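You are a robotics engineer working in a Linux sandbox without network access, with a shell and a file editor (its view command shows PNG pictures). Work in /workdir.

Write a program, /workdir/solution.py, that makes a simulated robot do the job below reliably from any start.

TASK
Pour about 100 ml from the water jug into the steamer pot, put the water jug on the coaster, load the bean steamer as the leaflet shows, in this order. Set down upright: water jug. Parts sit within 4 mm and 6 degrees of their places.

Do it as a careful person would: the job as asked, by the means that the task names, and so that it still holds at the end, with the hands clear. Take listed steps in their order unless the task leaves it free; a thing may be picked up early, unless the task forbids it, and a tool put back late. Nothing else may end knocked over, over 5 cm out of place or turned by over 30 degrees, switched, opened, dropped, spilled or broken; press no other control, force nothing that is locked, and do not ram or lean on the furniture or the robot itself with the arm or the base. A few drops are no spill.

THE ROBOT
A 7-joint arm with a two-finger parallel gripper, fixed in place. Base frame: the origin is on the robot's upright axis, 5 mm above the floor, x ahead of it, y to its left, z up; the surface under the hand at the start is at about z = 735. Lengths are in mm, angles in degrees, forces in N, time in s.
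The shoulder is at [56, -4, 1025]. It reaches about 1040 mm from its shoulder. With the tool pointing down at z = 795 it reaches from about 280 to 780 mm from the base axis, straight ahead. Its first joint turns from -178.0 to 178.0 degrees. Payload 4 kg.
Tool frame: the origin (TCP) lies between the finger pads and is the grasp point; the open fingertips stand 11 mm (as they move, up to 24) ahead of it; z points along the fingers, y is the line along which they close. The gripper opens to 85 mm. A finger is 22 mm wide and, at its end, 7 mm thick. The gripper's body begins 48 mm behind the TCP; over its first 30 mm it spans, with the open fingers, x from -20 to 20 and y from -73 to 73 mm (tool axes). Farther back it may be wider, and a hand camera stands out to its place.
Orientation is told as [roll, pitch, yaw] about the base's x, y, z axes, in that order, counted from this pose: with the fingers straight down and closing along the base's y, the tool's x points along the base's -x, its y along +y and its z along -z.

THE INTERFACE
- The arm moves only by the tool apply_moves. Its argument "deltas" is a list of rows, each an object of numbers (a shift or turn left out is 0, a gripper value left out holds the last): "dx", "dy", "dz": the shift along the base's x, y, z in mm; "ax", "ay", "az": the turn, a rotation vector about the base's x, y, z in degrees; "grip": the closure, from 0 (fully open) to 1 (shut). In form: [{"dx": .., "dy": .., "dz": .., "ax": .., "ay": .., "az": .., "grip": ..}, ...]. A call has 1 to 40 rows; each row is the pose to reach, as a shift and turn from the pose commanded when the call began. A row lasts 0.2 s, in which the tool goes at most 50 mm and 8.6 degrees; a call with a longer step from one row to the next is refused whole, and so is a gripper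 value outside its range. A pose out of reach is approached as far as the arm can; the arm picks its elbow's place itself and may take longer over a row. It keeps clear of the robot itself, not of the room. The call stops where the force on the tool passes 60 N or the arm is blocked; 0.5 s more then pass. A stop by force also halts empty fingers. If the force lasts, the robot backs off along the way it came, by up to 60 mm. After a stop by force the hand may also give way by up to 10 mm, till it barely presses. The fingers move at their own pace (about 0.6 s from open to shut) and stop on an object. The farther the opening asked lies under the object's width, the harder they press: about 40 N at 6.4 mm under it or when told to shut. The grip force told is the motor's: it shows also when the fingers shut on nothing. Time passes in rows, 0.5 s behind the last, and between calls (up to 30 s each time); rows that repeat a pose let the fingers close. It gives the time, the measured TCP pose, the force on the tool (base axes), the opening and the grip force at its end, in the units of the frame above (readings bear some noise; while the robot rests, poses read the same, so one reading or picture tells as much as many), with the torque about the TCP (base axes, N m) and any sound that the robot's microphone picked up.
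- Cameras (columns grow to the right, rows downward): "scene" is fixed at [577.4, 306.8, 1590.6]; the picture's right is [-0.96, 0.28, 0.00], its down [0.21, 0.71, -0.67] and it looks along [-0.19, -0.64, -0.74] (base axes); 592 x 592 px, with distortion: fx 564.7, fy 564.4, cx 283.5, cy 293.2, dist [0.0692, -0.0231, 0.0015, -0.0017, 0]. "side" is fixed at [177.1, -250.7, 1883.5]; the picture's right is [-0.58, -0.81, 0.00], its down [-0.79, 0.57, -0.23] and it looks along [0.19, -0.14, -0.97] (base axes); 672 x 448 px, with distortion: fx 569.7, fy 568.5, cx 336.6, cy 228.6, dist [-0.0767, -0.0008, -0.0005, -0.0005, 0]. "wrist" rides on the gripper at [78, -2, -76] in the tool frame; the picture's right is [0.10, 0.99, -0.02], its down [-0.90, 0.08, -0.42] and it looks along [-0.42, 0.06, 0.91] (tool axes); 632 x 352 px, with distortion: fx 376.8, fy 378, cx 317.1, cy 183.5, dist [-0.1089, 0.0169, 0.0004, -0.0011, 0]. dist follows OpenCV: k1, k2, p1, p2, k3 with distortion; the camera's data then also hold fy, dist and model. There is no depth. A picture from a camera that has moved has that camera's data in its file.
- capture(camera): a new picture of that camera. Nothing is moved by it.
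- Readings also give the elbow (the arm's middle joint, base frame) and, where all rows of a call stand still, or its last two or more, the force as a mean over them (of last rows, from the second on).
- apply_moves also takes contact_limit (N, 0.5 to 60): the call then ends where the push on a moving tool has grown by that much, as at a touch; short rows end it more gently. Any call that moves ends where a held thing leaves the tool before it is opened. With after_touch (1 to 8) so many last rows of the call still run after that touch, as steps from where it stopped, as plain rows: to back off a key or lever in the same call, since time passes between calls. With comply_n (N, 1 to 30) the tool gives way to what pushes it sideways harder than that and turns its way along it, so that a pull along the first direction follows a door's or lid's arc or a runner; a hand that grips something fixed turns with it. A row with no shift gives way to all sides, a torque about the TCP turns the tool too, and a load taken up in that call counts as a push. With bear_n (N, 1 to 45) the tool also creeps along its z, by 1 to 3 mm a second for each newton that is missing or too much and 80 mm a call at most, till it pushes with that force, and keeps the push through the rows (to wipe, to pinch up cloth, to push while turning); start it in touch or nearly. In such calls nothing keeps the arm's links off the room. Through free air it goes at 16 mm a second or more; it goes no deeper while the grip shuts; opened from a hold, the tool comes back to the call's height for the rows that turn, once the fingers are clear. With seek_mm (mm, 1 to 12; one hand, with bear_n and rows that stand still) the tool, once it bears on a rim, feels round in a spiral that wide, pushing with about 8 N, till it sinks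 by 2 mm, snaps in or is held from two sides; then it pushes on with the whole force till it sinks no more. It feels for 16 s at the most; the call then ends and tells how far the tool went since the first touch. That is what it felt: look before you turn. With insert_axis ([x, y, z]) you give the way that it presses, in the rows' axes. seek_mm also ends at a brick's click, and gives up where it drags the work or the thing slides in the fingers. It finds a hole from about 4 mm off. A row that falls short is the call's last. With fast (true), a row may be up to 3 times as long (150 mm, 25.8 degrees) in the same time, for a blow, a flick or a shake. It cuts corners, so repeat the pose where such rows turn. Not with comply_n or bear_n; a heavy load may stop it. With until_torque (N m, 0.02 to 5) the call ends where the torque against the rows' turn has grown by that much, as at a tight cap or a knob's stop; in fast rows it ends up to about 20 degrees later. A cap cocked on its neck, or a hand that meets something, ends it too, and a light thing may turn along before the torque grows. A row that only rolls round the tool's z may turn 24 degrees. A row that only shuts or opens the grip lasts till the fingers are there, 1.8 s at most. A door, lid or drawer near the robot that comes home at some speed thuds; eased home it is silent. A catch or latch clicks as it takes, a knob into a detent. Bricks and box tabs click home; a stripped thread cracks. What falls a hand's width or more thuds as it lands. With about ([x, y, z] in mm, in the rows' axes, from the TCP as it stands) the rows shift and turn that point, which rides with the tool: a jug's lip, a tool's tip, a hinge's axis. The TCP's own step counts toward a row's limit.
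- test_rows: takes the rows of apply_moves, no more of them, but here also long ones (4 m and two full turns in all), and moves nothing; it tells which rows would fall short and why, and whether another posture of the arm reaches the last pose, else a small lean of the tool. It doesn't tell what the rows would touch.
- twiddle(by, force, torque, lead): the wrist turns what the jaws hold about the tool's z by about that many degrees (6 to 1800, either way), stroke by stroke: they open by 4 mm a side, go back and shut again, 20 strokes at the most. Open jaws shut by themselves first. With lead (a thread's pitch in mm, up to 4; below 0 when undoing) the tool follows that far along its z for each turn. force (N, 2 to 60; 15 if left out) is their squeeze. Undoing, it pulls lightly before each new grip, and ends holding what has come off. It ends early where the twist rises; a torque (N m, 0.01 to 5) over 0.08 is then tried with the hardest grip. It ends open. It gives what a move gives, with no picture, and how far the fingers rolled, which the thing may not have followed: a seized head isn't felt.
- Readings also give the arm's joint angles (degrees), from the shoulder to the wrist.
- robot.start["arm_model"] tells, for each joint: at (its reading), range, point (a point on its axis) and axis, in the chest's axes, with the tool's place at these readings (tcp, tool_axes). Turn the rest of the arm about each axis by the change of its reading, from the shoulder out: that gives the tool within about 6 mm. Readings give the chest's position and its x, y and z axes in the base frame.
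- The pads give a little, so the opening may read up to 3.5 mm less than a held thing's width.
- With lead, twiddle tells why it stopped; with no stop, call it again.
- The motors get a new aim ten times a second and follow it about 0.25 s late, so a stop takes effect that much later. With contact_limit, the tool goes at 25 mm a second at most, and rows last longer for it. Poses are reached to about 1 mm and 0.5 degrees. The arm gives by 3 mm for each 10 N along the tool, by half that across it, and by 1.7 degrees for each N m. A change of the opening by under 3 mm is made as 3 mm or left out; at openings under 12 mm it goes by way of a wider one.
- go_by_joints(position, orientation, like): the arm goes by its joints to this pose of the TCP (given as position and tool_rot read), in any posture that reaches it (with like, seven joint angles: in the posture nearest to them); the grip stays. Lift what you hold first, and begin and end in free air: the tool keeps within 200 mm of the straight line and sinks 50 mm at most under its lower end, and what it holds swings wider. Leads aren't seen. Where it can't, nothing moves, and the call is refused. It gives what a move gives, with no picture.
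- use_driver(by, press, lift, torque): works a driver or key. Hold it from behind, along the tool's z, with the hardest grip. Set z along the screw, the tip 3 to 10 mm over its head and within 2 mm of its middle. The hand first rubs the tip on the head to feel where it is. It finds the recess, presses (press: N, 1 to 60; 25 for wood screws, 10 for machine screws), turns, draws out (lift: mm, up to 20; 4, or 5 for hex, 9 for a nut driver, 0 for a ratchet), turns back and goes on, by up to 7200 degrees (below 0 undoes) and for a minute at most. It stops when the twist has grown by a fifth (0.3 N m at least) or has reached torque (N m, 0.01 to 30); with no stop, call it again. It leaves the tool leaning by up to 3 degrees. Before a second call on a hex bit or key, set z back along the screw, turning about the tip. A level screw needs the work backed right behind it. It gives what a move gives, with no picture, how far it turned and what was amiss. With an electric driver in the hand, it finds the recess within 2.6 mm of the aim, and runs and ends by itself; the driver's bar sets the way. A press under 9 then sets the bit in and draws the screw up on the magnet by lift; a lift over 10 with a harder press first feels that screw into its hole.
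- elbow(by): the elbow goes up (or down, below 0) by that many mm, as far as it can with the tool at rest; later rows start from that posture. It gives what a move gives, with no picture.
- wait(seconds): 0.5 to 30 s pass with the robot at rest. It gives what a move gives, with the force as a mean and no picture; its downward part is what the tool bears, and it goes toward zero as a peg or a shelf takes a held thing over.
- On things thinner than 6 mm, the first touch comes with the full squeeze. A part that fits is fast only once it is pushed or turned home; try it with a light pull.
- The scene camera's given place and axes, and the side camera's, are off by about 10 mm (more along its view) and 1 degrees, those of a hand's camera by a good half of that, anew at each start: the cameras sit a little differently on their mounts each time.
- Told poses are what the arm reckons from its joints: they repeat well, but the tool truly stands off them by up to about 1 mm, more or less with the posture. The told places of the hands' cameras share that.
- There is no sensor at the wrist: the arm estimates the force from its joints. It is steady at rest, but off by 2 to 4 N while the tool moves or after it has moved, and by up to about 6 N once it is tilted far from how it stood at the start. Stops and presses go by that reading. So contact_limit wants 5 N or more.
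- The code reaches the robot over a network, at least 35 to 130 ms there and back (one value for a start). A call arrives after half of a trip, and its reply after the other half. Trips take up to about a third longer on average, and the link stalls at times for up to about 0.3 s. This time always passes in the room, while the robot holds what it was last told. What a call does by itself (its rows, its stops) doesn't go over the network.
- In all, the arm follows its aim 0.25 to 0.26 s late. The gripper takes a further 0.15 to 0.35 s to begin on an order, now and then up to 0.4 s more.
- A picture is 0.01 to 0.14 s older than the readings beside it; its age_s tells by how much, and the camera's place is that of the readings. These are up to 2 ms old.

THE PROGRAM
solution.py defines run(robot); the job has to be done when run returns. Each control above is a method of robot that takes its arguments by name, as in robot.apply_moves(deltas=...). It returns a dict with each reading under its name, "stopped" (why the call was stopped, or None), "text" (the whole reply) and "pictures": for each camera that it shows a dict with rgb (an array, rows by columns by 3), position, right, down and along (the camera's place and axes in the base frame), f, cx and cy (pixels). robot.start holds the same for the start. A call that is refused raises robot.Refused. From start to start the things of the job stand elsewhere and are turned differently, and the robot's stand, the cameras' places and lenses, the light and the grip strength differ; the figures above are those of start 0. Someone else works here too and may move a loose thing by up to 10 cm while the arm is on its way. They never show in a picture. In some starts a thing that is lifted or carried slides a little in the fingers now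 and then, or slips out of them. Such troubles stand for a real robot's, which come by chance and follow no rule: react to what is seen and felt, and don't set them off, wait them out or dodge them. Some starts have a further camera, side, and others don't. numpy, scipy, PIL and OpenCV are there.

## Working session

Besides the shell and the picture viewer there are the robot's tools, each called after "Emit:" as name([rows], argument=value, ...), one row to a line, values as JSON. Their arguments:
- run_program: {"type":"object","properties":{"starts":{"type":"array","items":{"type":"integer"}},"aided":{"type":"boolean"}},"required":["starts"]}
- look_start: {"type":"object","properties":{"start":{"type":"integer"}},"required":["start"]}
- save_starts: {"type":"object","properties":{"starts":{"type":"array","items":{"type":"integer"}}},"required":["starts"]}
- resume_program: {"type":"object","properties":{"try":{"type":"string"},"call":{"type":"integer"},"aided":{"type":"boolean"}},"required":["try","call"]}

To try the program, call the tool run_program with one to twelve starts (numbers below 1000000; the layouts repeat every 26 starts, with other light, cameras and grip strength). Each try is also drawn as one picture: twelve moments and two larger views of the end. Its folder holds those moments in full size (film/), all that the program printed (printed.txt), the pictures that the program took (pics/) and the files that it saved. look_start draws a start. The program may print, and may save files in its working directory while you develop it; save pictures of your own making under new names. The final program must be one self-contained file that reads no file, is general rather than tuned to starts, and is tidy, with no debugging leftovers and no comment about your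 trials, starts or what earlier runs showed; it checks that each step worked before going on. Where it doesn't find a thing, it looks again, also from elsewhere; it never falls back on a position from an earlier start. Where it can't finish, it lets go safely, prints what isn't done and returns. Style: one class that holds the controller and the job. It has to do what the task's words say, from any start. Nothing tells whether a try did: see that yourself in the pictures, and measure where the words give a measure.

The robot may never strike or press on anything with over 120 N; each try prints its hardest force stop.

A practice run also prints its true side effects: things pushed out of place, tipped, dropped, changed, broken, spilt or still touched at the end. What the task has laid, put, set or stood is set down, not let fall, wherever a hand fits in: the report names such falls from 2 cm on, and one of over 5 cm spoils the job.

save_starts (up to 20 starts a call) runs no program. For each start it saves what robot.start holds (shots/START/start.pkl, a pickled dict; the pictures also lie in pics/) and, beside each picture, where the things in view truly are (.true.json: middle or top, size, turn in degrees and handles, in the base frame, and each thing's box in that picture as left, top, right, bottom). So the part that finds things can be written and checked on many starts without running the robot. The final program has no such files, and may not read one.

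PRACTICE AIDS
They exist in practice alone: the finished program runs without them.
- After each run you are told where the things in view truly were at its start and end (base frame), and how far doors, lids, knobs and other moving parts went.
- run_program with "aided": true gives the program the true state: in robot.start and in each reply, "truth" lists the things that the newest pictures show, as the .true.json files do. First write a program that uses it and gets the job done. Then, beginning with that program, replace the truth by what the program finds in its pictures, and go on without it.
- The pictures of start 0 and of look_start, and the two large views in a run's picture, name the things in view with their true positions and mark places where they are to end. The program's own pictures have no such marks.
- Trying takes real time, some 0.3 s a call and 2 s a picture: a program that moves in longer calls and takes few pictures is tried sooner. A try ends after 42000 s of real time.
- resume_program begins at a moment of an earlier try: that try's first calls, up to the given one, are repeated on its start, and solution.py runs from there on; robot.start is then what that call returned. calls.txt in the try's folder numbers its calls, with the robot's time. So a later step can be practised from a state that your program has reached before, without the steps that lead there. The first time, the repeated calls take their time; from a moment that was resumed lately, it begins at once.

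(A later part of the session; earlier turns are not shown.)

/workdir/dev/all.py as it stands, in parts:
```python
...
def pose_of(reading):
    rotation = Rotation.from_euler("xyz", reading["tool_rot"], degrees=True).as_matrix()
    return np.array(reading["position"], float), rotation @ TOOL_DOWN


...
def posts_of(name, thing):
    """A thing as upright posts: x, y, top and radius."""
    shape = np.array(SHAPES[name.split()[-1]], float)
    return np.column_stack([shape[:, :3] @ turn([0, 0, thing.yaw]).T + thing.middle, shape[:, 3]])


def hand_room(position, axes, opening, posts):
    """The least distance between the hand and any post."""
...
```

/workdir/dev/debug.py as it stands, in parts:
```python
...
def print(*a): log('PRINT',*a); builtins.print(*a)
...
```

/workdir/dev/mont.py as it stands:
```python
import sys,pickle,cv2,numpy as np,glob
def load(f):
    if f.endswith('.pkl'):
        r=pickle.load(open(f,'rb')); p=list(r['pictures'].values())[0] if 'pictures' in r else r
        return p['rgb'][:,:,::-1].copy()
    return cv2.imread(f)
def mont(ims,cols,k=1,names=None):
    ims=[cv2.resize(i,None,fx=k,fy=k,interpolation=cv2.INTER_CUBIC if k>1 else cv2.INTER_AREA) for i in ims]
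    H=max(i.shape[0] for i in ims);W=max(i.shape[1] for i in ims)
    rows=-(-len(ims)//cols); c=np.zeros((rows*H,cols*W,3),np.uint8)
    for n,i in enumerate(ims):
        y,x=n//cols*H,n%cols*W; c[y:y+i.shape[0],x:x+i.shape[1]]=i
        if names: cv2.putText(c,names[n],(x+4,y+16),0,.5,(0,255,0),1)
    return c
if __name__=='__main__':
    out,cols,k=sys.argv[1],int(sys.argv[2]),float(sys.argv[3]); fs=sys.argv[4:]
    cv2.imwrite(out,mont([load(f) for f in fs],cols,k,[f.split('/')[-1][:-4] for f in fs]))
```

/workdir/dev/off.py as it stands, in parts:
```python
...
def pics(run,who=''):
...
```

```bash
cd /workdir && cat > tmp/t.py <<'E'
exec(open('/workdir/dev/off.py').read())
V=pics('024*104')
last={}
for v in V:
    for t in v['truth']:
        if 'divider' in t['name'] or 'board' in t['name']:
            k=t['name']; s=(tuple(np.round(t['centre'],0)),round(t['yaw']),t['tilt'])
            if last.get(k)!=s: print(v['name'],k,t['centre'],t['yaw'],t['tilt'],t.get('size'))
            last[k]=s
E
python3 tmp/t.py; awk '/===== 2/,/===== 3/' runs/024_start104/log.txt | dev/f | grep -n -E "turn_jug|grip_jug|release|take" | head -40
```

```text
1 calibrate_camera steamer divider [281.0, -637.0, 763.0] 150.0 0 [154.0, 4.0, 40.0]
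1 calibrate_camera steamer divider [262.0, -662.0, 763.0] 150.0 0 [154.0, 4.0, 40.0]
2 calibrate_camera steamer divider [281.0, -637.0, 763.0] 150.0 0 [154.0, 4.0, 40.0]
2 calibrate_camera steamer divider [262.0, -662.0, 763.0] 150.0 0 [154.0, 4.0, 40.0]
3 calibrate_camera steamer divider [281.0, -637.0, 763.0] 150.0 0 [154.0, 4.0, 40.0]
3 calibrate_camera steamer divider [262.0, -662.0, 763.0] 150.0 0 [154.0, 4.0, 40.0]
4 calibrate_camera steamer divider [281.0, -637.0, 763.0] 150.0 0 [154.0, 4.0, 40.0]
4 calibrate_camera steamer divider [262.0, -662.0, 763.0] 150.0 0 [154.0, 4.0, 40.0]
5 calibrate_camera steamer divider [281.0, -637.0, 763.0] 150.0 0 [154.0, 4.0, 40.0]
5 calibrate_camera steamer divider [262.0, -662.0, 763.0] 150.0 0 [154.0, 4.0, 40.0]
6 calibrate_camera steamer divider [281.0, -637.0, 763.0] 150.0 0 [154.0, 4.0, 40.0]
6 calibrate_camera steamer divider [262.0, -662.0, 763.0] 150.0 0 [154.0, 4.0, 40.0]
7 calibrate_camera steamer divider [281.0, -637.0, 763.0] 150.0 0 [154.0, 4.0, 40.0]
7 calibrate_camera steamer divider [262.0, -662.0, 763.0] 150.0 0 [154.0, 4.0, 40.0]
7 calibrate_camera small cutting board [291.0, -619.0, 746.0] -120.0 0 [170.0, 200.0, 22.0]
8 calibrate_camera steamer divider [281.0, -637.0, 763.0] 150.0 0 [154.0, 4.0, 40.0]
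8 calibrate_camera steamer divider [262.0, -662.0, 763.0] 150.0 0 [154.0, 4.0, 40.0]
9 calibrate_camera steamer divider [281.0, -637.0, 763.0] 150.0 0 [154.0, 4.0, 40.0]
9 calibrate_camera steamer divider [262.0, -662.0, 763.0] 150.0 0 [154.0, 4.0, 40.0]
10 calibrate_camera steamer divider [281.0, -637.0, 763.0] 150.0 0 [154.0, 4.0, 40.0]
10 calibrate_camera steamer divider [262.0, -662.0, 763.0] 150.0 0 [154.0, 4.0, 40.0]
11 calibrate_camera steamer divider [281.0, -637.0, 763.0] 150.0 0 [154.0, 4.0, 40.0]
11 calibrate_camera steamer divider [262.0, -662.0, 763.0] 150.0 0 [154.0, 4.0, 40.0]
12 calibrate_camera steamer divider [281.0, -637.0, 763.0] 150.0 0 [154.0, 4.0, 40.0]
12 calibrate_camera steamer divider [262.0, -662.0, 763.0] 150.0 0 [154.0, 4.0, 40.0]
13 calibrate_camera steamer divider [281.0, -637.0, 763.0] 150.0 0 [154.0, 4.0, 40.0]
13 calibrate_camera steamer divider [262.0, -662.0, 763.0] 150.0 0 [154.0, 4.0, 40.0]
14 find_things steamer divider [281.0, -637.0, 763.0] 150.0 0 [154.0, 4.0, 40.0]
14 find_things steamer divider [262.0, -662.0, 763.0] 150.0 0 [154.0, 4.0, 40.0]
15 find_things steamer divider [281.0, -637.0, 763.0] 150.0 0 [154.0, 4.0, 40.0]
15 find_things steamer divider [262.0, -662.0, 763.0] 150.0 0 [154.0, 4.0, 40.0]
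16 find_things steamer divider [281.0, -637.0, 763.0] 150.0 0 [154.0, 4.0, 40.0]
16 find_things steamer divider [262.0, -662.0, 763.0] 150.0 0 [154.0, 4.0, 40.0]
17 find_things steamer divider [281.0, -637.0, 763.0] 150.0 0 [154.0, 4.0, 40.0]
17 find_things steamer divider [262.0, -662.0, 763.0] 150.0 0 [154.0, 4.0, 40.0]
18 find_things steamer divider [281.0, -637.0, 763.0] 150.0 0 [154.0, 4.0, 40.0]
18 find_things steamer divider [262.0, -662.0, 763.0] 150.0 0 [154.0, 4.0, 40.0]
19 find_things steamer divider [281.0, -637.0, 763.0] 150.0 0 [154.0, 4.0, 40.0]
19 find_things steamer divider [262.0, -662.0, 763.0] 150.0 0 [154.0, 4.0, 40.0]
20 find_things steamer divider [281.0, -637.0, 763.0] 150.0 0 [154.0, 4.0, 40.0]
20 find_things steamer divider [262.0, -662.0, 763.0] 150.0 0 [154.0, 4.0, 40.0]
21 find_things steamer divider [281.0, -637.0, 763.0] 150.0 0 [154.0, 4.0, 40.0]
21 find_things steamer divider [262.0, -662.0, 763.0] 150.0 0 [154.0, 4.0, 40.0]
22 find_things steamer divider [281.0, -637.0, 763.0] 150.0 0 [154.0, 4.0, 40.0]
22 find_things steamer divider [262.0, -662.0, 763.0] 150.0 0 [154.0, 4.0, 40.0]
23 find_things steamer divider [281.0, -637.0, 763.0] 150.0 0 [154.0, 4.0, 40.0]
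23 find_things steamer divider [262.0, -662.0, 763.0] 150.0 0 [154.0, 4.0, 40.0]
24 find_things steamer divider [281.0, -637.0, 763.0] 150.0 0 [154.0, 4.0, 40.0]
24 find_things steamer divider [262.0, -662.0, 763.0] 150.0 0 [154.0, 4.0, 40.0]
25 pour steamer divider [281.0, -637.0, 763.0] 150.0 0 [154.0, 4.0, 40.0]
25 pour steamer divider [262.0, -662.0, 763.0] 150.0 0 [154.0, 4.0, 40.0]
26 pour steamer divider [281.0, -637.0, 763.0] 150.0 0 [154.0, 4.0, 40.0]
26 pour steamer divider [262.0, -662.0, 763.0] 150.0 0 [154.0, 4.0, 40.0]
27 pour steamer divider [281.0, -637.0, 763.0] 150.0 0 [154.0, 4.0, 40.0]
27 pour steamer divider [262.0, -662.0, 763.0] 150.0 0 [154.0, 4.0, 40.0]
28 pour steamer divider [281.0, -637.0, 763.0] 150.0 0 [154.0, 4.0, 40.0]
28 pour steamer divider [262.0, -662.0, 763.0] 150.0 0 [154.0, 4.0, 40.0]
29 pour steamer divider [281.0, -637.0, 763.0] 150.0 0 [154.0, 4.0, 40.0]
29 pour steamer divider [262.0, -662.0, 763.0] 150.0 0 [154.0, 4.0, 40.0]
30 pour steamer divider [281.0, -637.0, 763.0] 150.0 0 [154.0, 4.0, 40.0]
30 pour steamer divider [262.0, -662.0, 763.0] 150.0 0 [154.0, 4.0, 40.0]
31 pour steamer divider [281.0, -637.0, 763.0] 150.0 0 [154.0, 4.0, 40.0]
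31 pour steamer divider [262.0, -662.0, 763.0] 150.0 0 [154.0, 4.0, 40.0]
32 pour steamer divider [289.0, -626.0, 763.0] 151.0 7 [154.0, 4.0, 40.0]
32 pour steamer divider [269.0, -654.0, 763.0] 150.0 0 [154.0, 4.0, 40.0]
32 pour small cutting board [298.0, -610.0, 746.0] -119.0 0 [170.0, 200.0, 22.0]
33 pour steamer divider [289.0, -626.0, 763.0] 151.0 7 [154.0, 4.0, 40.0]
33 pour steamer divider [269.0, -654.0, 763.0] 150.0 0 [154.0, 4.0, 40.0]
34 pour steamer divider [289.0, -626.0, 763.0] 151.0 7 [154.0, 4.0, 40.0]
34 pour steamer divider [269.0, -654.0, 763.0] 150.0 0 [154.0, 4.0, 40.0]
35 pour steamer divider [289.0, -626.0, 763.0] 151.0 7 [154.0, 4.0, 40.0]
35 pour steamer divider [269.0, -654.0, 763.0] 150.0 0 [154.0, 4.0, 40.0]
36 pour steamer divider [289.0, -626.0, 763.0] 151.0 7 [154.0, 4.0, 40.0]
36 pour steamer divider [269.0, -654.0, 763.0] 150.0 0 [154.0, 4.0, 40.0]
37 pour steamer divider [289.0, -626.0, 763.0] 151.0 7 [154.0, 4.0, 40.0]
37 pour steamer divider [269.0, -654.0, 763.0] 150.0 0 [154.0, 4.0, 40.0]
38 park_jug steamer divider [289.0, -626.0, 763.0] 151.0 7 [154.0, 4.0, 40.0]
38 park_jug steamer divider [269.0, -654.0, 763.0] 150.0 0 [154.0, 4.0, 40.0]
39 park_jug steamer divider [289.0, -626.0, 763.0] 151.0 7 [154.0, 4.0, 40.0]
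39 park_jug steamer divider [269.0, -654.0, 763.0] 150.0 0 [154.0, 4.0, 40.0]
40 park_jug steamer divider [289.0, -626.0, 763.0] 151.0 7 [154.0, 4.0, 40.0]
40 park_jug steamer divider [269.0, -654.0, 763.0] 150.0 0 [154.0, 4.0, 40.0]
41 stack_basket steamer divider [289.0, -626.0, 763.0] 151.0 7 [154.0, 4.0, 40.0]
41 stack_basket steamer divider [269.0, -654.0, 763.0] 150.0 0 [154.0, 4.0, 40.0]
42 stack_basket steamer divider [289.0, -626.0, 763.0] 151.0 7 [154.0, 4.0, 40.0]
42 stack_basket steamer divider [269.0, -654.0, 763.0] 150.0 0 [154.0, 4.0, 40.0]
43 stack_basket steamer divider [289.0, -626.0, 763.0] 151.0 7 [154.0, 4.0, 40.0]
43 stack_basket steamer divider [269.0, -654.0, 763.0] 150.0 0 [154.0, 4.0, 40.0]
44 stack_basket steamer divider [289.0, -626.0, 763.0] 151.0 7 [154.0, 4.0, 40.0]
44 stack_basket steamer divider [269.0, -654.0, 763.0] 150.0 0 [154.0, 4.0, 40.0]
45 stack_basket steamer divider [289.0, -626.0, 763.0] 151.0 7 [154.0, 4.0, 40.0]
45 stack_basket steamer divider [269.0, -654.0, 763.0] 150.0 0 [154.0, 4.0, 40.0]
46 stack_basket steamer divider [289.0, -626.0, 763.0] 151.0 7 [154.0, 4.0, 40.0]
46 stack_basket steamer divider [269.0, -654.0, 763.0] 150.0 0 [154.0, 4.0, 40.0]
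47 insert_divider steamer divider [289.0, -626.0, 763.0] 151.0 7 [154.0, 4.0, 40.0]
47 insert_divider steamer divider [269.0, -654.0, 763.0] 150.0 0 [154.0, 4.0, 40.0]
48 insert_divider steamer divider [289.0, -626.0, 763.0] 151.0 7 [154.0, 4.0, 40.0]
48 insert_divider steamer divider [269.0, -654.0, 763.0] 150.0 0 [154.0, 4.0, 40.0]
49 insert_divider steamer divider [289.0, -626.0, 763.0] 151.0 7 [154.0, 4.0, 40.0]
49 insert_divider steamer divider [269.0, -654.0, 763.0] 150.0 0 [154.0, 4.0, 40.0]
50 insert_divider steamer divider [444.0, -456.0, 894.0] 57.0 0 [154.0, 4.0, 40.0]
50 insert_divider steamer divider [274.0, -643.0, 753.0] 151.0 64 [154.0, 4.0, 40.0]
50 insert_divider small cutting board [300.0, -606.0, 746.0] -119.0 0 [170.0, 200.0, 22.0]
51 insert_divider steamer divider [445.0, -455.0, 819.0] 57.0 0 [154.0, 4.0, 40.0]
51 insert_divider steamer divider [274.0, -643.0, 753.0] 151.0 64 [154.0, 4.0, 40.0]
52 insert_divider steamer divider [445.0, -455.0, 819.0] 57.0 0 [154.0, 4.0, 40.0]
52 insert_divider steamer divider [274.0, -643.0, 753.0] 151.0 64 [154.0, 4.0, 40.0]
53 insert_divider steamer divider [445.0, -455.0, 819.0] 57.0 0 [154.0, 4.0, 40.0]
53 insert_divider steamer divider [274.0, -643.0, 753.0] 151.0 64 [154.0, 4.0, 40.0]
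54 insert_divider steamer divider [445.0, -455.0, 819.0] 57.0 0 [154.0, 4.0, 40.0]
54 insert_divider steamer divider [274.0, -643.0, 753.0] 151.0 64 [154.0, 4.0, 40.0]
55 insert_divider steamer divider [445.0, -455.0, 819.0] 57.0 0 [154.0, 4.0, 40.0]
55 insert_divider steamer divider [274.0, -643.0, 753.0] 151.0 64 [154.0, 4.0, 40.0]
56 insert_divider steamer divider [445.0, -455.0, 819.0] 57.0 0 [154.0, 4.0, 40.0]
56 insert_divider steamer divider [274.0, -643.0, 753.0] 151.0 64 [154.0, 4.0, 40.0]
57 insert_divider steamer divider [445.0, -455.0, 819.0] 57.0 0 [154.0, 4.0, 40.0]
57 insert_divider steamer divider [274.0, -643.0, 753.0] 151.0 64 [154.0, 4.0, 40.0]
58 insert_divider steamer divider [445.0, -455.0, 819.0] 57.0 0 [154.0, 4.0, 40.0]
58 insert_divider steamer divider [274.0, -643.0, 753.0] 151.0 64 [154.0, 4.0, 40.0]
59 insert_divider steamer divider [445.0, -455.0, 819.0] 57.0 0 [154.0, 4.0, 40.0]
59 insert_divider steamer divider [274.0, -643.0, 753.0] 151.0 64 [154.0, 4.0, 40.0]
60 insert_divider steamer divider [445.0, -455.0, 819.0] 57.0 0 [154.0, 4.0, 40.0]
60 insert_divider steamer divider [274.0, -643.0, 753.0] 151.0 64 [154.0, 4.0, 40.0]
61 insert_divider steamer divider [445.0, -455.0, 819.0] 57.0 0 [154.0, 4.0, 40.0]
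61 insert_divider steamer divider [274.0, -643.0, 753.0] 151.0 64 [154.0, 4.0, 40.0]
62 insert_divider steamer divider [445.0, -455.0, 819.0] 57.0 0 [154.0, 4.0, 40.0]
62 insert_divider steamer divider [274.0, -643.0, 753.0] 151.0 64 [154.0, 4.0, 40.0]
63 insert_divider steamer divider [445.0, -455.0, 819.0] 57.0 0 [154.0, 4.0, 40.0]
63 insert_divider steamer divider [274.0, -643.0, 753.0] 151.0 64 [154.0, 4.0, 40.0]
64 insert_divider steamer divider [445.0, -455.0, 819.0] 57.0 0 [154.0, 4.0, 40.0]
64 insert_divider steamer divider [274.0, -643.0, 753.0] 151.0 64 [154.0, 4.0, 40.0]
65 insert_divider steamer divider [445.0, -455.0, 819.0] 57.0 0 [154.0, 4.0, 40.0]
65 insert_divider steamer divider [274.0, -643.0, 753.0] 151.0 64 [154.0, 4.0, 40.0]
66 insert_divider steamer divider [445.0, -455.0, 819.0] 57.0 0 [154.0, 4.0, 40.0]
66 insert_divider steamer divider [274.0, -643.0, 753.0] 151.0 64 [154.0, 4.0, 40.0]
67 insert_divider steamer divider [445.0, -455.0, 819.0] 57.0 0 [154.0, 4.0, 40.0]
67 insert_divider steamer divider [274.0, -643.0, 753.0] 151.0 64 [154.0, 4.0, 40.0]
68 insert_divider steamer divider [445.0, -455.0, 819.0] 57.0 0 [154.0, 4.0, 40.0]
68 insert_divider steamer divider [274.0, -643.0, 753.0] 151.0 64 [154.0, 4.0, 40.0]
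69 insert_divider steamer divider [445.0, -455.0, 819.0] 57.0 0 [154.0, 4.0, 40.0]
69 insert_divider steamer divider [274.0, -643.0, 753.0] 151.0 64 [154.0, 4.0, 40.0]
70 insert_divider steamer divider [445.0, -455.0, 819.0] 57.0 0 [154.0, 4.0, 40.0]
70 insert_divider steamer divider [274.0, -643.0, 753.0] 151.0 64 [154.0, 4.0, 40.0]
71 insert_divider steamer divider [445.0, -455.0, 819.0] 57.0 0 [154.0, 4.0, 40.0]
71 insert_divider steamer divider [274.0, -643.0, 753.0] 151.0 64 [154.0, 4.0, 40.0]
72 insert_divider steamer divider [445.0, -455.0, 819.0] 57.0 0 [154.0, 4.0, 40.0]
72 insert_divider steamer divider [274.0, -643.0, 753.0] 151.0 64 [154.0, 4.0, 40.0]
73 insert_divider steamer divider [445.0, -455.0, 819.0] 57.0 0 [154.0, 4.0, 40.0]
73 insert_divider steamer divider [274.0, -643.0, 753.0] 151.0 64 [154.0, 4.0, 40.0]
74 insert_divider steamer divider [445.0, -455.0, 819.0] 57.0 0 [154.0, 4.0, 40.0]
74 insert_divider steamer divider [274.0, -643.0, 753.0] 151.0 64 [154.0, 4.0, 40.0]
75 insert_divider steamer divider [445.0, -455.0, 819.0] 57.0 0 [154.0, 4.0, 40.0]
75 insert_divider steamer divider [274.0, -643.0, 753.0] 151.0 64 [154.0, 4.0, 40.0]
76 insert_divider steamer divider [445.0, -455.0, 819.0] 57.0 0 [154.0, 4.0, 40.0]
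76 insert_divider steamer divider [274.0, -643.0, 753.0] 151.0 64 [154.0, 4.0, 40.0]
77 insert_divider steamer divider [445.0, -455.0, 819.0] 57.0 0 [154.0, 4.0, 40.0]
77 insert_divider steamer divider [274.0, -643.0, 753.0] 151.0 64 [154.0, 4.0, 40.0]
78 insert_divider steamer divider [445.0, -455.0, 819.0] 57.0 0 [154.0, 4.0, 40.0]
78 insert_divider steamer divider [274.0, -643.0, 753.0] 151.0 64 [154.0, 4.0, 40.0]
79 insert_divider steamer divider [445.0, -455.0, 819.0] 57.0 0 [154.0, 4.0, 40.0]
79 insert_divider steamer divider [274.0, -643.0, 753.0] 151.0 64 [154.0, 4.0, 40.0]
80 insert_divider steamer divider [445.0, -455.0, 819.0] 57.0 0 [154.0, 4.0, 40.0]
80 insert_divider steamer divider [274.0, -643.0, 753.0] 151.0 64 [154.0, 4.0, 40.0]
81 insert_divider steamer divider [445.0, -455.0, 819.0] 57.0 0 [154.0, 4.0, 40.0]
81 insert_divider steamer divider [274.0, -643.0, 753.0] 151.0 64 [154.0, 4.0, 40.0]
82 insert_divider steamer divider [445.0, -455.0, 819.0] 57.0 0 [154.0, 4.0, 40.0]
82 insert_divider steamer divider [274.0, -643.0, 753.0] 151.0 64 [154.0, 4.0, 40.0]
83 insert_divider steamer divider [445.0, -455.0, 819.0] 57.0 0 [154.0, 4.0, 40.0]
83 insert_divider steamer divider [274.0, -643.0, 753.0] 151.0 64 [154.0, 4.0, 40.0]
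84 insert_divider steamer divider [445.0, -455.0, 819.0] 57.0 0 [154.0, 4.0, 40.0]
84 insert_divider steamer divider [274.0, -643.0, 753.0] 151.0 64 [154.0, 4.0, 40.0]
85 insert_divider steamer divider [445.0, -455.0, 819.0] 57.0 0 [154.0, 4.0, 40.0]
85 insert_divider steamer divider [274.0, -643.0, 753.0] 151.0 64 [154.0, 4.0, 40.0]
86 insert_divider steamer divider [445.0, -455.0, 819.0] 57.0 0 [154.0, 4.0, 40.0]
86 insert_divider steamer divider [274.0, -643.0, 753.0] 151.0 64 [154.0, 4.0, 40.0]
87 insert_divider steamer divider [445.0, -455.0, 819.0] 57.0 0 [154.0, 4.0, 40.0]
87 insert_divider steamer divider [274.0, -643.0, 753.0] 151.0 64 [154.0, 4.0, 40.0]
88 insert_divider steamer divider [445.0, -455.0, 819.0] 57.0 0 [154.0, 4.0, 40.0]
88 insert_divider steamer divider [274.0, -643.0, 753.0] 151.0 64 [154.0, 4.0, 40.0]
89 insert_divider steamer divider [445.0, -455.0, 819.0] 57.0 0 [154.0, 4.0, 40.0]
89 insert_divider steamer divider [274.0, -643.0, 753.0] 151.0 64 [154.0, 4.0, 40.0]
90 insert_divider steamer divider [445.0, -455.0, 819.0] 57.0 0 [154.0, 4.0, 40.0]
90 insert_divider steamer divider [274.0, -643.0, 753.0] 151.0 64 [154.0, 4.0, 40.0]
91 insert_divider steamer divider [445.0, -455.0, 819.0] 57.0 0 [154.0, 4.0, 40.0]
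91 insert_divider steamer divider [274.0, -643.0, 753.0] 151.0 64 [154.0, 4.0, 40.0]
92 insert_divider steamer divider [445.0, -455.0, 819.0] 57.0 0 [154.0, 4.0, 40.0]
92 insert_divider steamer divider [274.0, -643.0, 753.0] 151.0 64 [154.0, 4.0, 40.0]
93 insert_divider steamer divider [445.0, -455.0, 819.0] 57.0 0 [154.0, 4.0, 40.0]
93 insert_divider steamer divider [274.0, -643.0, 753.0] 151.0 64 [154.0, 4.0, 40.0]
94 insert_divider steamer divider [445.0, -455.0, 819.0] 57.0 0 [154.0, 4.0, 40.0]
94 insert_divider steamer divider [274.0, -643.0, 753.0] 151.0 64 [154.0, 4.0, 40.0]
95 insert_divider steamer divider [445.0, -455.0, 819.0] 57.0 0 [154.0, 4.0, 40.0]
95 insert_divider steamer divider [274.0, -643.0, 753.0] 151.0 64 [154.0, 4.0, 40.0]
96 insert_divider steamer divider [445.0, -455.0, 819.0] 57.0 0 [154.0, 4.0, 40.0]
96 insert_divider steamer divider [274.0, -643.0, 753.0] 151.0 64 [154.0, 4.0, 40.0]
97 insert_divider steamer divider [445.0, -455.0, 819.0] 57.0 0 [154.0, 4.0, 40.0]
97 insert_divider steamer divider [274.0, -643.0, 753.0] 151.0 64 [154.0, 4.0, 40.0]
98 insert_divider steamer divider [445.0, -455.0, 819.0] 57.0 0 [154.0, 4.0, 40.0]
98 insert_divider steamer divider [274.0, -643.0, 753.0] 151.0 64 [154.0, 4.0, 40.0]
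99 insert_divider steamer divider [445.0, -455.0, 819.0] 57.0 0 [154.0, 4.0, 40.0]
99 insert_divider steamer divider [274.0, -643.0, 753.0] 151.0 64 [154.0, 4.0, 40.0]
100 insert_divider steamer divider [445.0, -455.0, 819.0] 57.0 0 [154.0, 4.0, 40.0]
100 insert_divider steamer divider [274.0, -643.0, 753.0] 151.0 64 [154.0, 4.0, 40.0]
101 insert_divider steamer divider [445.0, -455.0, 819.0] 57.0 0 [154.0, 4.0, 40.0]
101 insert_divider steamer divider [274.0, -643.0, 753.0] 151.0 64 [154.0, 4.0, 40.0]
102 insert_divider steamer divider [445.0, -455.0, 819.0] 57.0 0 [154.0, 4.0, 40.0]
102 insert_divider steamer divider [274.0, -643.0, 753.0] 151.0 64 [154.0, 4.0, 40.0]
103 insert_divider steamer divider [445.0, -455.0, 819.0] 57.0 0 [154.0, 4.0, 40.0]
103 insert_divider steamer divider [274.0, -643.0, 753.0] 151.0 64 [154.0, 4.0, 40.0]
104 insert_divider steamer divider [445.0, -455.0, 819.0] 57.0 0 [154.0, 4.0, 40.0]
104 insert_divider steamer divider [274.0, -643.0, 753.0] 151.0 64 [154.0, 4.0, 40.0]
105 insert_divider steamer divider [445.0, -455.0, 819.0] 57.0 0 [154.0, 4.0, 40.0]
105 insert_divider steamer divider [274.0, -643.0, 753.0] 151.0 64 [154.0, 4.0, 40.0]
106 insert_divider steamer divider [445.0, -455.0, 819.0] 57.0 0 [154.0, 4.0, 40.0]
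106 insert_divider steamer divider [274.0, -643.0, 753.0] 151.0 64 [154.0, 4.0, 40.0]
107 insert_divider steamer divider [445.0, -455.0, 819.0] 57.0 0 [154.0, 4.0, 40.0]
107 insert_divider steamer divider [274.0, -643.0, 753.0] 151.0 64 [154.0, 4.0, 40.0]
108 insert_divider steamer divider [445.0, -455.0, 819.0] 57.0 0 [154.0, 4.0, 40.0]
108 insert_divider steamer divider [274.0, -643.0, 753.0] 151.0 64 [154.0, 4.0, 40.0]
109 insert_divider steamer divider [445.0, -455.0, 819.0] 57.0 0 [154.0, 4.0, 40.0]
109 insert_divider steamer divider [274.0, -643.0, 753.0] 151.0 64 [154.0, 4.0, 40.0]
110 insert_divider steamer divider [445.0, -455.0, 819.0] 57.0 0 [154.0, 4.0, 40.0]
110 insert_divider steamer divider [274.0, -643.0, 753.0] 151.0 64 [154.0, 4.0, 40.0]
111 insert_divider steamer divider [445.0, -455.0, 819.0] 57.0 0 [154.0, 4.0, 40.0]
111 insert_divider steamer divider [274.0, -643.0, 753.0] 151.0 64 [154.0, 4.0, 40.0]
112 insert_divider steamer divider [445.0, -455.0, 819.0] 57.0 0 [154.0, 4.0, 40.0]
112 insert_divider steamer divider [274.0, -643.0, 753.0] 151.0 64 [154.0, 4.0, 40.0]
113 insert_divider steamer divider [445.0, -455.0, 819.0] 57.0 0 [154.0, 4.0, 40.0]
113 insert_divider steamer divider [274.0, -643.0, 753.0] 151.0 64 [154.0, 4.0, 40.0]
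114 insert_divider steamer divider [445.0, -455.0, 819.0] 57.0 0 [154.0, 4.0, 40.0]
114 insert_divider steamer divider [274.0, -643.0, 753.0] 151.0 64 [154.0, 4.0, 40.0]
115 insert_divider steamer divider [445.0, -455.0, 819.0] 57.0 0 [154.0, 4.0, 40.0]
115 insert_divider steamer divider [274.0, -643.0, 753.0] 151.0 64 [154.0, 4.0, 40.0]
116 insert_divider steamer divider [445.0, -455.0, 819.0] 57.0 0 [154.0, 4.0, 40.0]
116 insert_divider steamer divider [274.0, -643.0, 753.0] 151.0 64 [154.0, 4.0, 40.0]
117 insert_divider steamer divider [445.0, -455.0, 819.0] 57.0 0 [154.0, 4.0, 40.0]
117 insert_divider steamer divider [274.0, -643.0, 753.0] 151.0 64 [154.0, 4.0, 40.0]
118 insert_divider steamer divider [445.0, -455.0, 819.0] 57.0 0 [154.0, 4.0, 40.0]
118 insert_divider steamer divider [274.0, -643.0, 753.0] 151.0 64 [154.0, 4.0, 40.0]
119 insert_divider steamer divider [445.0, -455.0, 819.0] 57.0 0 [154.0, 4.0, 40.0]
119 insert_divider steamer divider [274.0, -643.0, 753.0] 151.0 64 [154.0, 4.0, 40.0]
120 insert_divider steamer divider [445.0, -455.0, 819.0] 57.0 0 [154.0, 4.0, 40.0]
120 insert_divider steamer divider [274.0, -643.0, 753.0] 151.0 64 [154.0, 4.0, 40.0]
121 insert_divider steamer divider [445.0, -455.0, 819.0] 57.0 0 [154.0, 4.0, 40.0]
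121 insert_divider steamer divider [274.0, -643.0, 753.0] 151.0 64 [154.0, 4.0, 40.0]
122 insert_divider steamer divider [445.0, -455.0, 819.0] 57.0 0 [154.0, 4.0, 40.0]
122 insert_divider steamer divider [274.0, -643.0, 753.0] 151.0 64 [154.0, 4.0, 40.0]
123 insert_divider steamer divider [445.0, -455.0, 819.0] 57.0 0 [154.0, 4.0, 40.0]
123 insert_divider steamer divider [274.0, -643.0, 753.0] 151.0 64 [154.0, 4.0, 40.0]
124 insert_divider steamer divider [445.0, -455.0, 819.0] 57.0 0 [154.0, 4.0, 40.0]
124 insert_divider steamer divider [274.0, -643.0, 753.0] 151.0 64 [154.0, 4.0, 40.0]
125 insert_divider steamer divider [445.0, -455.0, 819.0] 57.0 0 [154.0, 4.0, 40.0]
125 insert_divider steamer divider [274.0, -643.0, 753.0] 151.0 64 [154.0, 4.0, 40.0]
126 insert_divider steamer divider [445.0, -455.0, 819.0] 57.0 0 [154.0, 4.0, 40.0]
126 insert_divider steamer divider [274.0, -643.0, 753.0] 151.0 64 [154.0, 4.0, 40.0]
127 insert_divider steamer divider [445.0, -455.0, 819.0] 57.0 0 [154.0, 4.0, 40.0]
127 insert_divider steamer divider [274.0, -643.0, 753.0] 151.0 64 [154.0, 4.0, 40.0]
128 insert_divider steamer divider [445.0, -455.0, 819.0] 57.0 0 [154.0, 4.0, 40.0]
128 insert_divider steamer divider [274.0, -643.0, 753.0] 151.0 64 [154.0, 4.0, 40.0]
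129 insert_divider steamer divider [445.0, -455.0, 819.0] 57.0 0 [154.0, 4.0, 40.0]
129 insert_divider steamer divider [274.0, -643.0, 753.0] 151.0 64 [154.0, 4.0, 40.0]
130 insert_divider steamer divider [445.0, -455.0, 819.0] 57.0 0 [154.0, 4.0, 40.0]
130 insert_divider steamer divider [274.0, -643.0, 753.0] 151.0 64 [154.0, 4.0, 40.0]
131 insert_divider steamer divider [445.0, -455.0, 819.0] 57.0 0 [154.0, 4.0, 40.0]
131 insert_divider steamer divider [274.0, -643.0, 753.0] 151.0 64 [154.0, 4.0, 40.0]
132 insert_divider steamer divider [445.0, -455.0, 819.0] 57.0 0 [154.0, 4.0, 40.0]
132 insert_divider steamer divider [274.0, -643.0, 753.0] 151.0 64 [154.0, 4.0, 40.0]
133 insert_divider steamer divider [445.0, -455.0, 819.0] 57.0 0 [154.0, 4.0, 40.0]
133 insert_divider steamer divider [274.0, -643.0, 753.0] 151.0 64 [154.0, 4.0, 40.0]
134 insert_divider steamer divider [445.0, -455.0, 819.0] 57.0 0 [154.0, 4.0, 40.0]
134 insert_divider steamer divider [274.0, -643.0, 753.0] 151.0 64 [154.0, 4.0, 40.0]
135 insert_divider steamer divider [445.0, -455.0, 819.0] 57.0 0 [154.0, 4.0, 40.0]
135 insert_divider steamer divider [274.0, -643.0, 753.0] 151.0 64 [154.0, 4.0, 40.0]
136 insert_divider steamer divider [445.0, -455.0, 819.0] 57.0 0 [154.0, 4.0, 40.0]
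136 insert_divider steamer divider [274.0, -643.0, 753.0] 151.0 64 [154.0, 4.0, 40.0]
137 insert_divider steamer divider [445.0, -455.0, 819.0] 57.0 0 [154.0, 4.0, 40.0]
137 insert_divider steamer divider [274.0, -643.0, 753.0] 151.0 64 [154.0, 4.0, 40.0]
138 insert_divider steamer divider [445.0, -455.0, 819.0] 57.0 0 [154.0, 4.0, 40.0]
138 insert_divider steamer divider [274.0, -643.0, 753.0] 151.0 64 [154.0, 4.0, 40.0]
139 insert_divider steamer divider [445.0, -455.0, 819.0] 57.0 0 [154.0, 4.0, 40.0]
139 insert_divider steamer divider [274.0, -643.0, 753.0] 151.0 64 [154.0, 4.0, 40.0]
140 insert_divider steamer divider [445.0, -455.0, 819.0] 57.0 0 [154.0, 4.0, 40.0]
140 insert_divider steamer divider [274.0, -643.0, 753.0] 151.0 64 [154.0, 4.0, 40.0]
141 insert_divider steamer divider [445.0, -455.0, 819.0] 57.0 0 [154.0, 4.0, 40.0]
141 insert_divider steamer divider [274.0, -643.0, 753.0] 151.0 64 [154.0, 4.0, 40.0]
142 insert_divider steamer divider [445.0, -455.0, 819.0] 57.0 0 [154.0, 4.0, 40.0]
142 insert_divider steamer divider [274.0, -643.0, 753.0] 151.0 64 [154.0, 4.0, 40.0]
143 insert_divider steamer divider [445.0, -455.0, 819.0] 57.0 0 [154.0, 4.0, 40.0]
143 insert_divider steamer divider [274.0, -643.0, 753.0] 151.0 64 [154.0, 4.0, 40.0]
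144 insert_divider steamer divider [445.0, -455.0, 819.0] 57.0 0 [154.0, 4.0, 40.0]
144 insert_divider steamer divider [274.0, -643.0, 753.0] 151.0 64 [154.0, 4.0, 40.0]
145 insert_divider steamer divider [445.0, -455.0, 819.0] 57.0 0 [154.0, 4.0, 40.0]
145 insert_divider steamer divider [274.0, -643.0, 753.0] 151.0 64 [154.0, 4.0, 40.0]
146 insert_divider steamer divider [445.0, -455.0, 819.0] 57.0 0 [154.0, 4.0, 40.0]
146 insert_divider steamer divider [274.0, -643.0, 753.0] 151.0 64 [154.0, 4.0, 40.0]
147 insert_divider steamer divider [445.0, -455.0, 819.0] 57.0 0 [154.0, 4.0, 40.0]
147 insert_divider steamer divider [274.0, -643.0, 753.0] 151.0 64 [154.0, 4.0, 40.0]
148 insert_divider steamer divider [445.0, -455.0, 819.0] 57.0 0 [154.0, 4.0, 40.0]
148 insert_divider steamer divider [274.0, -643.0, 753.0] 151.0 64 [154.0, 4.0, 40.0]
149 insert_divider steamer divider [445.0, -455.0, 819.0] 57.0 0 [154.0, 4.0, 40.0]
149 insert_divider steamer divider [274.0, -643.0, 753.0] 151.0 64 [154.0, 4.0, 40.0]
150 insert_divider steamer divider [445.0, -455.0, 819.0] 57.0 0 [154.0, 4.0, 40.0]
150 insert_divider steamer divider [274.0, -643.0, 753.0] 151.0 64 [154.0, 4.0, 40.0]
151 insert_divider steamer divider [445.0, -455.0, 819.0] 57.0 0 [154.0, 4.0, 40.0]
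151 insert_divider steamer divider [274.0, -643.0, 753.0] 151.0 64 [154.0, 4.0, 40.0]
152 insert_divider steamer divider [445.0, -455.0, 819.0] 57.0 0 [154.0, 4.0, 40.0]
152 insert_divider steamer divider [274.0, -643.0, 753.0] 151.0 64 [154.0, 4.0, 40.0]
153 insert_divider steamer divider [445.0, -455.0, 819.0] 57.0 0 [154.0, 4.0, 40.0]
153 insert_divider steamer divider [274.0, -643.0, 753.0] 151.0 64 [154.0, 4.0, 40.0]
154 insert_divider steamer divider [445.0, -455.0, 819.0] 57.0 0 [154.0, 4.0, 40.0]
154 insert_divider steamer divider [274.0, -643.0, 753.0] 151.0 64 [154.0, 4.0, 40.0]
155 insert_divider steamer divider [445.0, -455.0, 819.0] 57.0 0 [154.0, 4.0, 40.0]
155 insert_divider steamer divider [274.0, -643.0, 753.0] 151.0 64 [154.0, 4.0, 40.0]
156 insert_divider steamer divider [445.0, -455.0, 819.0] 57.0 0 [154.0, 4.0, 40.0]
156 insert_divider steamer divider [274.0, -643.0, 753.0] 151.0 64 [154.0, 4.0, 40.0]
157 insert_divider steamer divider [445.0, -455.0, 819.0] 57.0 0 [154.0, 4.0, 40.0]
157 insert_divider steamer divider [274.0, -643.0, 753.0] 151.0 64 [154.0, 4.0, 40.0]
158 insert_divider steamer divider [445.0, -455.0, 819.0] 57.0 0 [154.0, 4.0, 40.0]
158 insert_divider steamer divider [274.0, -643.0, 753.0] 151.0 64 [154.0, 4.0, 40.0]
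159 insert_divider steamer divider [445.0, -455.0, 819.0] 57.0 0 [154.0, 4.0, 40.0]
159 insert_divider steamer divider [274.0, -643.0, 753.0] 151.0 64 [154.0, 4.0, 40.0]
160 insert_divider steamer divider [445.0, -455.0, 819.0] 57.0 0 [154.0, 4.0, 40.0]
160 insert_divider steamer divider [274.0, -643.0, 753.0] 151.0 64 [154.0, 4.0, 40.0]
161 insert_divider steamer divider [445.0, -455.0, 819.0] 57.0 0 [154.0, 4.0, 40.0]
161 insert_divider steamer divider [274.0, -643.0, 753.0] 151.0 64 [154.0, 4.0, 40.0]
162 insert_divider steamer divider [445.0, -455.0, 819.0] 57.0 0 [154.0, 4.0, 40.0]
162 insert_divider steamer divider [274.0, -643.0, 753.0] 151.0 64 [154.0, 4.0, 40.0]
23:#106 take/set_opening t 177.0 [127.4, -723.9, 854.3] [-0.2, 24.6, 96.3] F [0.1, 0.5, -0.3] w 35.6 0.1 
28:#111 PIC28 pour/make_room/shift_bundle/take_bundle/take/snap
29:#112 take/glide t 187.6 [141.8, -750.9, 808.8] [-15.9, 0.1, 0.1] F [-0.9, 0.4, 0.5] w 35.6 0.0 
31:#114 take/set_opening t 192.1 [141.5, -764.5, 765.0] [-16.2, -0.2, -0.2] F [1.0, 0.9, 0.1] w 23.2 33.3 
32: = take third bundle None <[ 142.2 -769.4 745.7] -0.0 q0.56>err [ 0.2 0.6 -0.3] -0.0 tilt 120
33:#115 take_bundle/glide t 194.1 [141.7, -757.0, 803.6] [-16.2, -0.2, -0.2] F [0.5, 1.0, -0.5] w 23.2 33.5 
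41:#121 release/set_opening t 211.8 [519.6, -124.4, 764.4] [-16.2, -0.1, 98.7] F [-0.5, 0.6, -0.2] w 35.2 0.0 
42:#122 release/glide t 214.6 [519.5, -124.7, 824.5] [-16.3, -0.1, 98.7] F [-0.9, 0.3, -1.6] w 35.2 0.6 
48:#127 PIC29 pour/take_jug/inspect_jug/locate/inspect_round/look/picture_from/snap
54:#132 PIC30 pour/take_jug/inspect_jug/look/picture_from/snap
58:#133 take/set_opening t 235.1 [156.2, -715.3, 872.2] [0.0, 48.1, 142.7] F [1.3, -1.7, 0.6] w 85.1 0.0 
62:#137 PIC31 pour/take_jug/turn_jug/grip_jug/take/snap
63:#138 take/glide t 246.1 [216.0, -720.1, 820.0] [0.4, 66.1, 113.1] F [1.8, -0.1, -0.4] w 85.1 0.0 
65:#140 take/set_opening t 251.4 [231.5, -757.8, 801.0] [-0.9, 66.3, 111.6] F [1.8, -0.7, -0.7] w 77.3 89.4 
66: = take jug None <[ 233.5 -763.2 734.6] 247.6 q0.31>err [ 0.3 0.3 -0.4] -0.4 tilt 0
67:#141 turn_jug/glide t 252.9 [231.6, -758.8, 810.5] [-1.0, 66.0, 111.5] F [2.0, -1.5, -1.7] w 77.3 89.1 
68:#142 turn_jug/glide t 257.1 [236.0, -757.0, 810.9] [-0.9, 66.1, 57.0] F [2.0, 0.3, -1.8] w 77.3 88.5 
71:#144 release/set_opening t 262.5 [237.0, -758.4, 801.2] [-0.9, 66.3, 57.0] F [0.7, 1.1, -0.7] w 85.1 0.0 
72:#145 release/glide t 264.9 [258.9, -723.7, 796.5] [-0.9, 65.9, 56.6] F [-0.2, -0.7, 4.4] w 85.1 0.1 
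76:#149 PIC32 pour/take_jug/inspect_jug/locate/inspect_round/look/picture_from/snap
78:#150 take/set_opening t 278.5 [213.8, -718.7, 920.7] [0.3, 24.4, 103.2] F [0.1, -0.2, 1.0] w 19.1 0.6 
82:#154 PIC33 pour/take_jug/grip_jug/take/snap
83:#155 take/glide t 288.5 [157.6, -724.4, 808.5] [-7.1, 65.9, 97.1] F [1.9, -0.7, -0.2] w 19.1 0.1 
85:#157 take/set_opening t 293.1 [167.8, -765.6, 791.4] [-8.3, 66.0, 95.9] F [1.6, -0.7, 1.8] w 9.9 91.0 
86: = take jug None <[ 233.6 -762.9 734.6] 193.5 q0.27>err [-0.4 0.5 -0.4] 0.5 tilt 0
87:#158 take_jug/glide t 295.1 [167.3, -765.3, 820.4] [-7.7, 65.9, 96.5] F [2.2, -0.5, -3.6] w 9.9 90.7 
```

```bash
cd /workdir && cat > tmp/t.py <<'E'
exec(open('/workdir/dev/off.py').read())
v=pics('024*104','turn_jug')[0]
T=v['things']
P=posts_of('blue divider',T['blue divider']);Q=posts_of('yellow divider',T['yellow divider'])
a=pose_of(dict(position=[237.0, -758.4, 801.2],tool_rot=[-0.9, 66.3, 57.0]));b=pose_of(dict(position=[258.9, -723.7, 796.5],tool_rot=[-0.9, 65.9, 56.6]))
for f in np.linspace(0,1,6):
    p=a[0]+(b[0]-a[0])*f
    L=(P[:,:3]-p)@a[1]
    i=np.abs(L[:,1]).argmin()
    print(round(f,1),round(hand_room(p,a[1],85,P),1),round(hand_room(p,a[1],85,Q),1),'blue in tool',L[i],L[0],L[-1])
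E
python3 tmp/t.py; ls runs/024_start104 runs/024_start104/film
```

```text
0.0 9.9 5.6 blue in tool [ -68.19    3.53 -109.18] [ -69.34  -46.42 -111.03] [ -65.87  103.43 -105.47]
0.2 5.0 8.5 blue in tool [ -64.03    3.54 -102.04] [ -65.18  -46.42 -103.89] [-61.71 103.44 -98.33]
0.4 2.2 13.2 blue in tool [-59.87   3.54 -94.9 ] [-61.03 -46.41 -96.76] [-57.55 103.45 -91.19]
0.6 1.3 19.2 blue in tool [-55.71   3.55 -87.77] [-56.87 -46.41 -89.62] [-53.39 103.45 -84.06]
0.8 2.4 22.1 blue in tool [-51.55   3.55 -80.63] [-52.71 -46.4  -82.48] [-49.23 103.46 -76.92]
1.0 6.2 17.6 blue in tool [-47.39   3.56 -73.49] [-48.55 -46.39 -75.35] [-45.07 103.46 -69.78]
runs/024_start104:
calls.txt
film
film.png
log.txt
meta.pkl
pics
printed.txt
solution.py

runs/024_start104/film:
00_0s.png
01_43s.png
02_75s.png
03_118s.png
04_170s.png
05_215s.png
06_310s.png
07_387s.png
08_536s.png
09_739s.png
10_821s.png
11_918s.png
```

```bash
cd /workdir && grep -l REFUSED runs/0[12]*/log.txt | wc -l; ls -d runs/0[12]* | wc -l; for r in 024_start107 024_start108 024_start111; do grep -B2 -A6 REFUSED runs/$r/log.txt | sed -E 's/ F \[[^]]*\]//' | cut -c1-260 | head -10; echo; done; cat runs/02[234]*/log.txt | grep -c "go_by_joints t"
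```

```text
3
63
#152 park_jug/release/glide t 270.1 [367.8, -368.3, 801.8] [-7.6, 66.1, 79.1] w 18.7 0.0 q [-10, 59, 5, 126, -75, -62, -10]   
#153 park_jug/locate/inspect_round/look/picture_from/travel/glide t 271.9 [367.3, -368.1, 909.4] [-7.6, 66.0, 79.0] w 18.7 0.1 q [-10, 40, 6, 129, -82, -60, 7]   
REFUSED park_jug/locate/inspect_round/look/picture_from/travel/go_by_joints it found no way there; nothing moved
PRINT Trying to put the jug on the coaster: it found no way there; nothing moved.
#154 let_go/glide t 274.4 [369.9, -326.3, 905.7] [-7.6, 66.1, 79.1] w 18.7 0.0 q [-5, 41, 3, 130, -89, -63, 6]   
#155 let_go/glide t 275.4 [370.0, -326.4, 908.7] [-7.7, 66.1, 78.9] w 18.7 0.0 q [-5, 40, 3, 130, -89, -63, 6]   
#156 park_jug/take_jug/inspect_jug/locate/inspect_round/look/picture_from/travel/go_by_joints t 280.9 [401.1, -387.7, 958.3] [0.0, 24.2, 131.1] w 18.7 0.1 q [-47, 18, 1, 107, -1, 30, 0]   
#157 park_jug/take_jug/inspect_jug/locate/inspect_round/look/picture_from/travel/glide t 281.9 [402.3, -387.5, 945.4] [0.0, 24.2, 130.6] w 18.7 0.0 q [-46, 19, 2, 108, 0, 27, 0]   
#158 park_jug/take_jug/inspect_jug/locate/inspect_round/look/picture_from/set_opening t 283.5 [402.4, -387.3, 945.2] [0.0, 24.2, 130.6] w 85.3 0.1 q [-46, 19, 2, 108, 0, 27, 0]   

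#32 PIC9 calibrate_camera/picture_from/snap
#33 calibrate_camera/picture_from/travel/glide t 54.9 [629.6, 21.1, 955.9] [10.2, 48.0, -85.0] w 85.1 0.1 q [-25, 46, -7, 74, -43, 76, 127]   
REFUSED calibrate_camera/picture_from/travel/go_by_joints it found no way there; nothing moved
PRINT Trying to calibrate the camera: it found no way there; nothing moved.
#34 let_go/glide t 57.8 [629.5, 21.5, 1015.5] [10.2, 48.0, -85.0] w 85.1 0.1 q [-24, 42, -6, 69, -43, 82, 121]   
#35 let_go/glide t 58.9 [629.5, 21.5, 1015.4] [10.2, 48.0, -85.0] w 85.1 0.1 q [-24, 42, -6, 69, -43, 82, 121]   
#36 calibrate_camera/go_by_joints t 65.8 [495.0, -115.2, 1110.1] [-0.2, 0.1, 165.1] w 85.1 0.1 q [-14, 18, 0, 72, 0, 89, 0]   
#37 calibrate_camera/survey/picture_from/travel/sweep t 69.6 [145.0, -378.9, 1145.6] [0.1, 14.8, 103.2] w 85.1 0.2 q [-48, -1, 28, 91, 0, 75, 0]   
#38 calibrate_camera/survey/picture_from/travel/raise_elbow t 70.5 [145.4, -378.8, 1145.6] [0.1, 14.7, 103.3] w 85.1 0.1 q [-48, -1, 28, 91, 0, 75, 0]   

#32 PIC9 calibrate_camera/picture_from/snap
#33 calibrate_camera/picture_from/travel/glide t 53.4 [608.1, -24.6, 956.4] [9.9, 47.8, -89.1] w 85.3 0.1 q [-31, 44, -9, 78, -42, 75, 128]   
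REFUSED calibrate_camera/picture_from/travel/go_by_joints it found no way there; nothing moved
PRINT Trying to calibrate the camera: it found no way there; nothing moved.
#34 let_go/glide t 56.2 [608.4, -24.5, 1016.3] [9.9, 47.9, -89.1] w 85.3 0.1 q [-32, 40, -9, 73, -41, 81, 122]   
#35 let_go/glide t 57.2 [608.6, -24.4, 1015.8] [9.9, 47.9, -89.1] w 85.3 0.0 q [-32, 40, -9, 73, -41, 81, 122]   
#36 calibrate_camera/go_by_joints t 64.2 [502.6, -82.0, 1110.1] [-0.2, 0.1, 169.5] w 85.3 0.1 q [-9, 18, 2, 71, -1, 89, 1]   
#37 calibrate_camera/survey/picture_from/travel/sweep t 67.8 [172.6, -370.9, 1144.3] [0.0, 14.9, 107.4] w 85.3 0.2 q [-42, -1, 29, 92, 1, 74, 0]   
#38 calibrate_camera/survey/picture_from/travel/raise_elbow t 68.7 [173.1, -370.8, 1144.1] [0.1, 14.9, 107.5] w 85.3 0.1 q [-42, -1, 29, 92, 1, 74, 0]   

64
```

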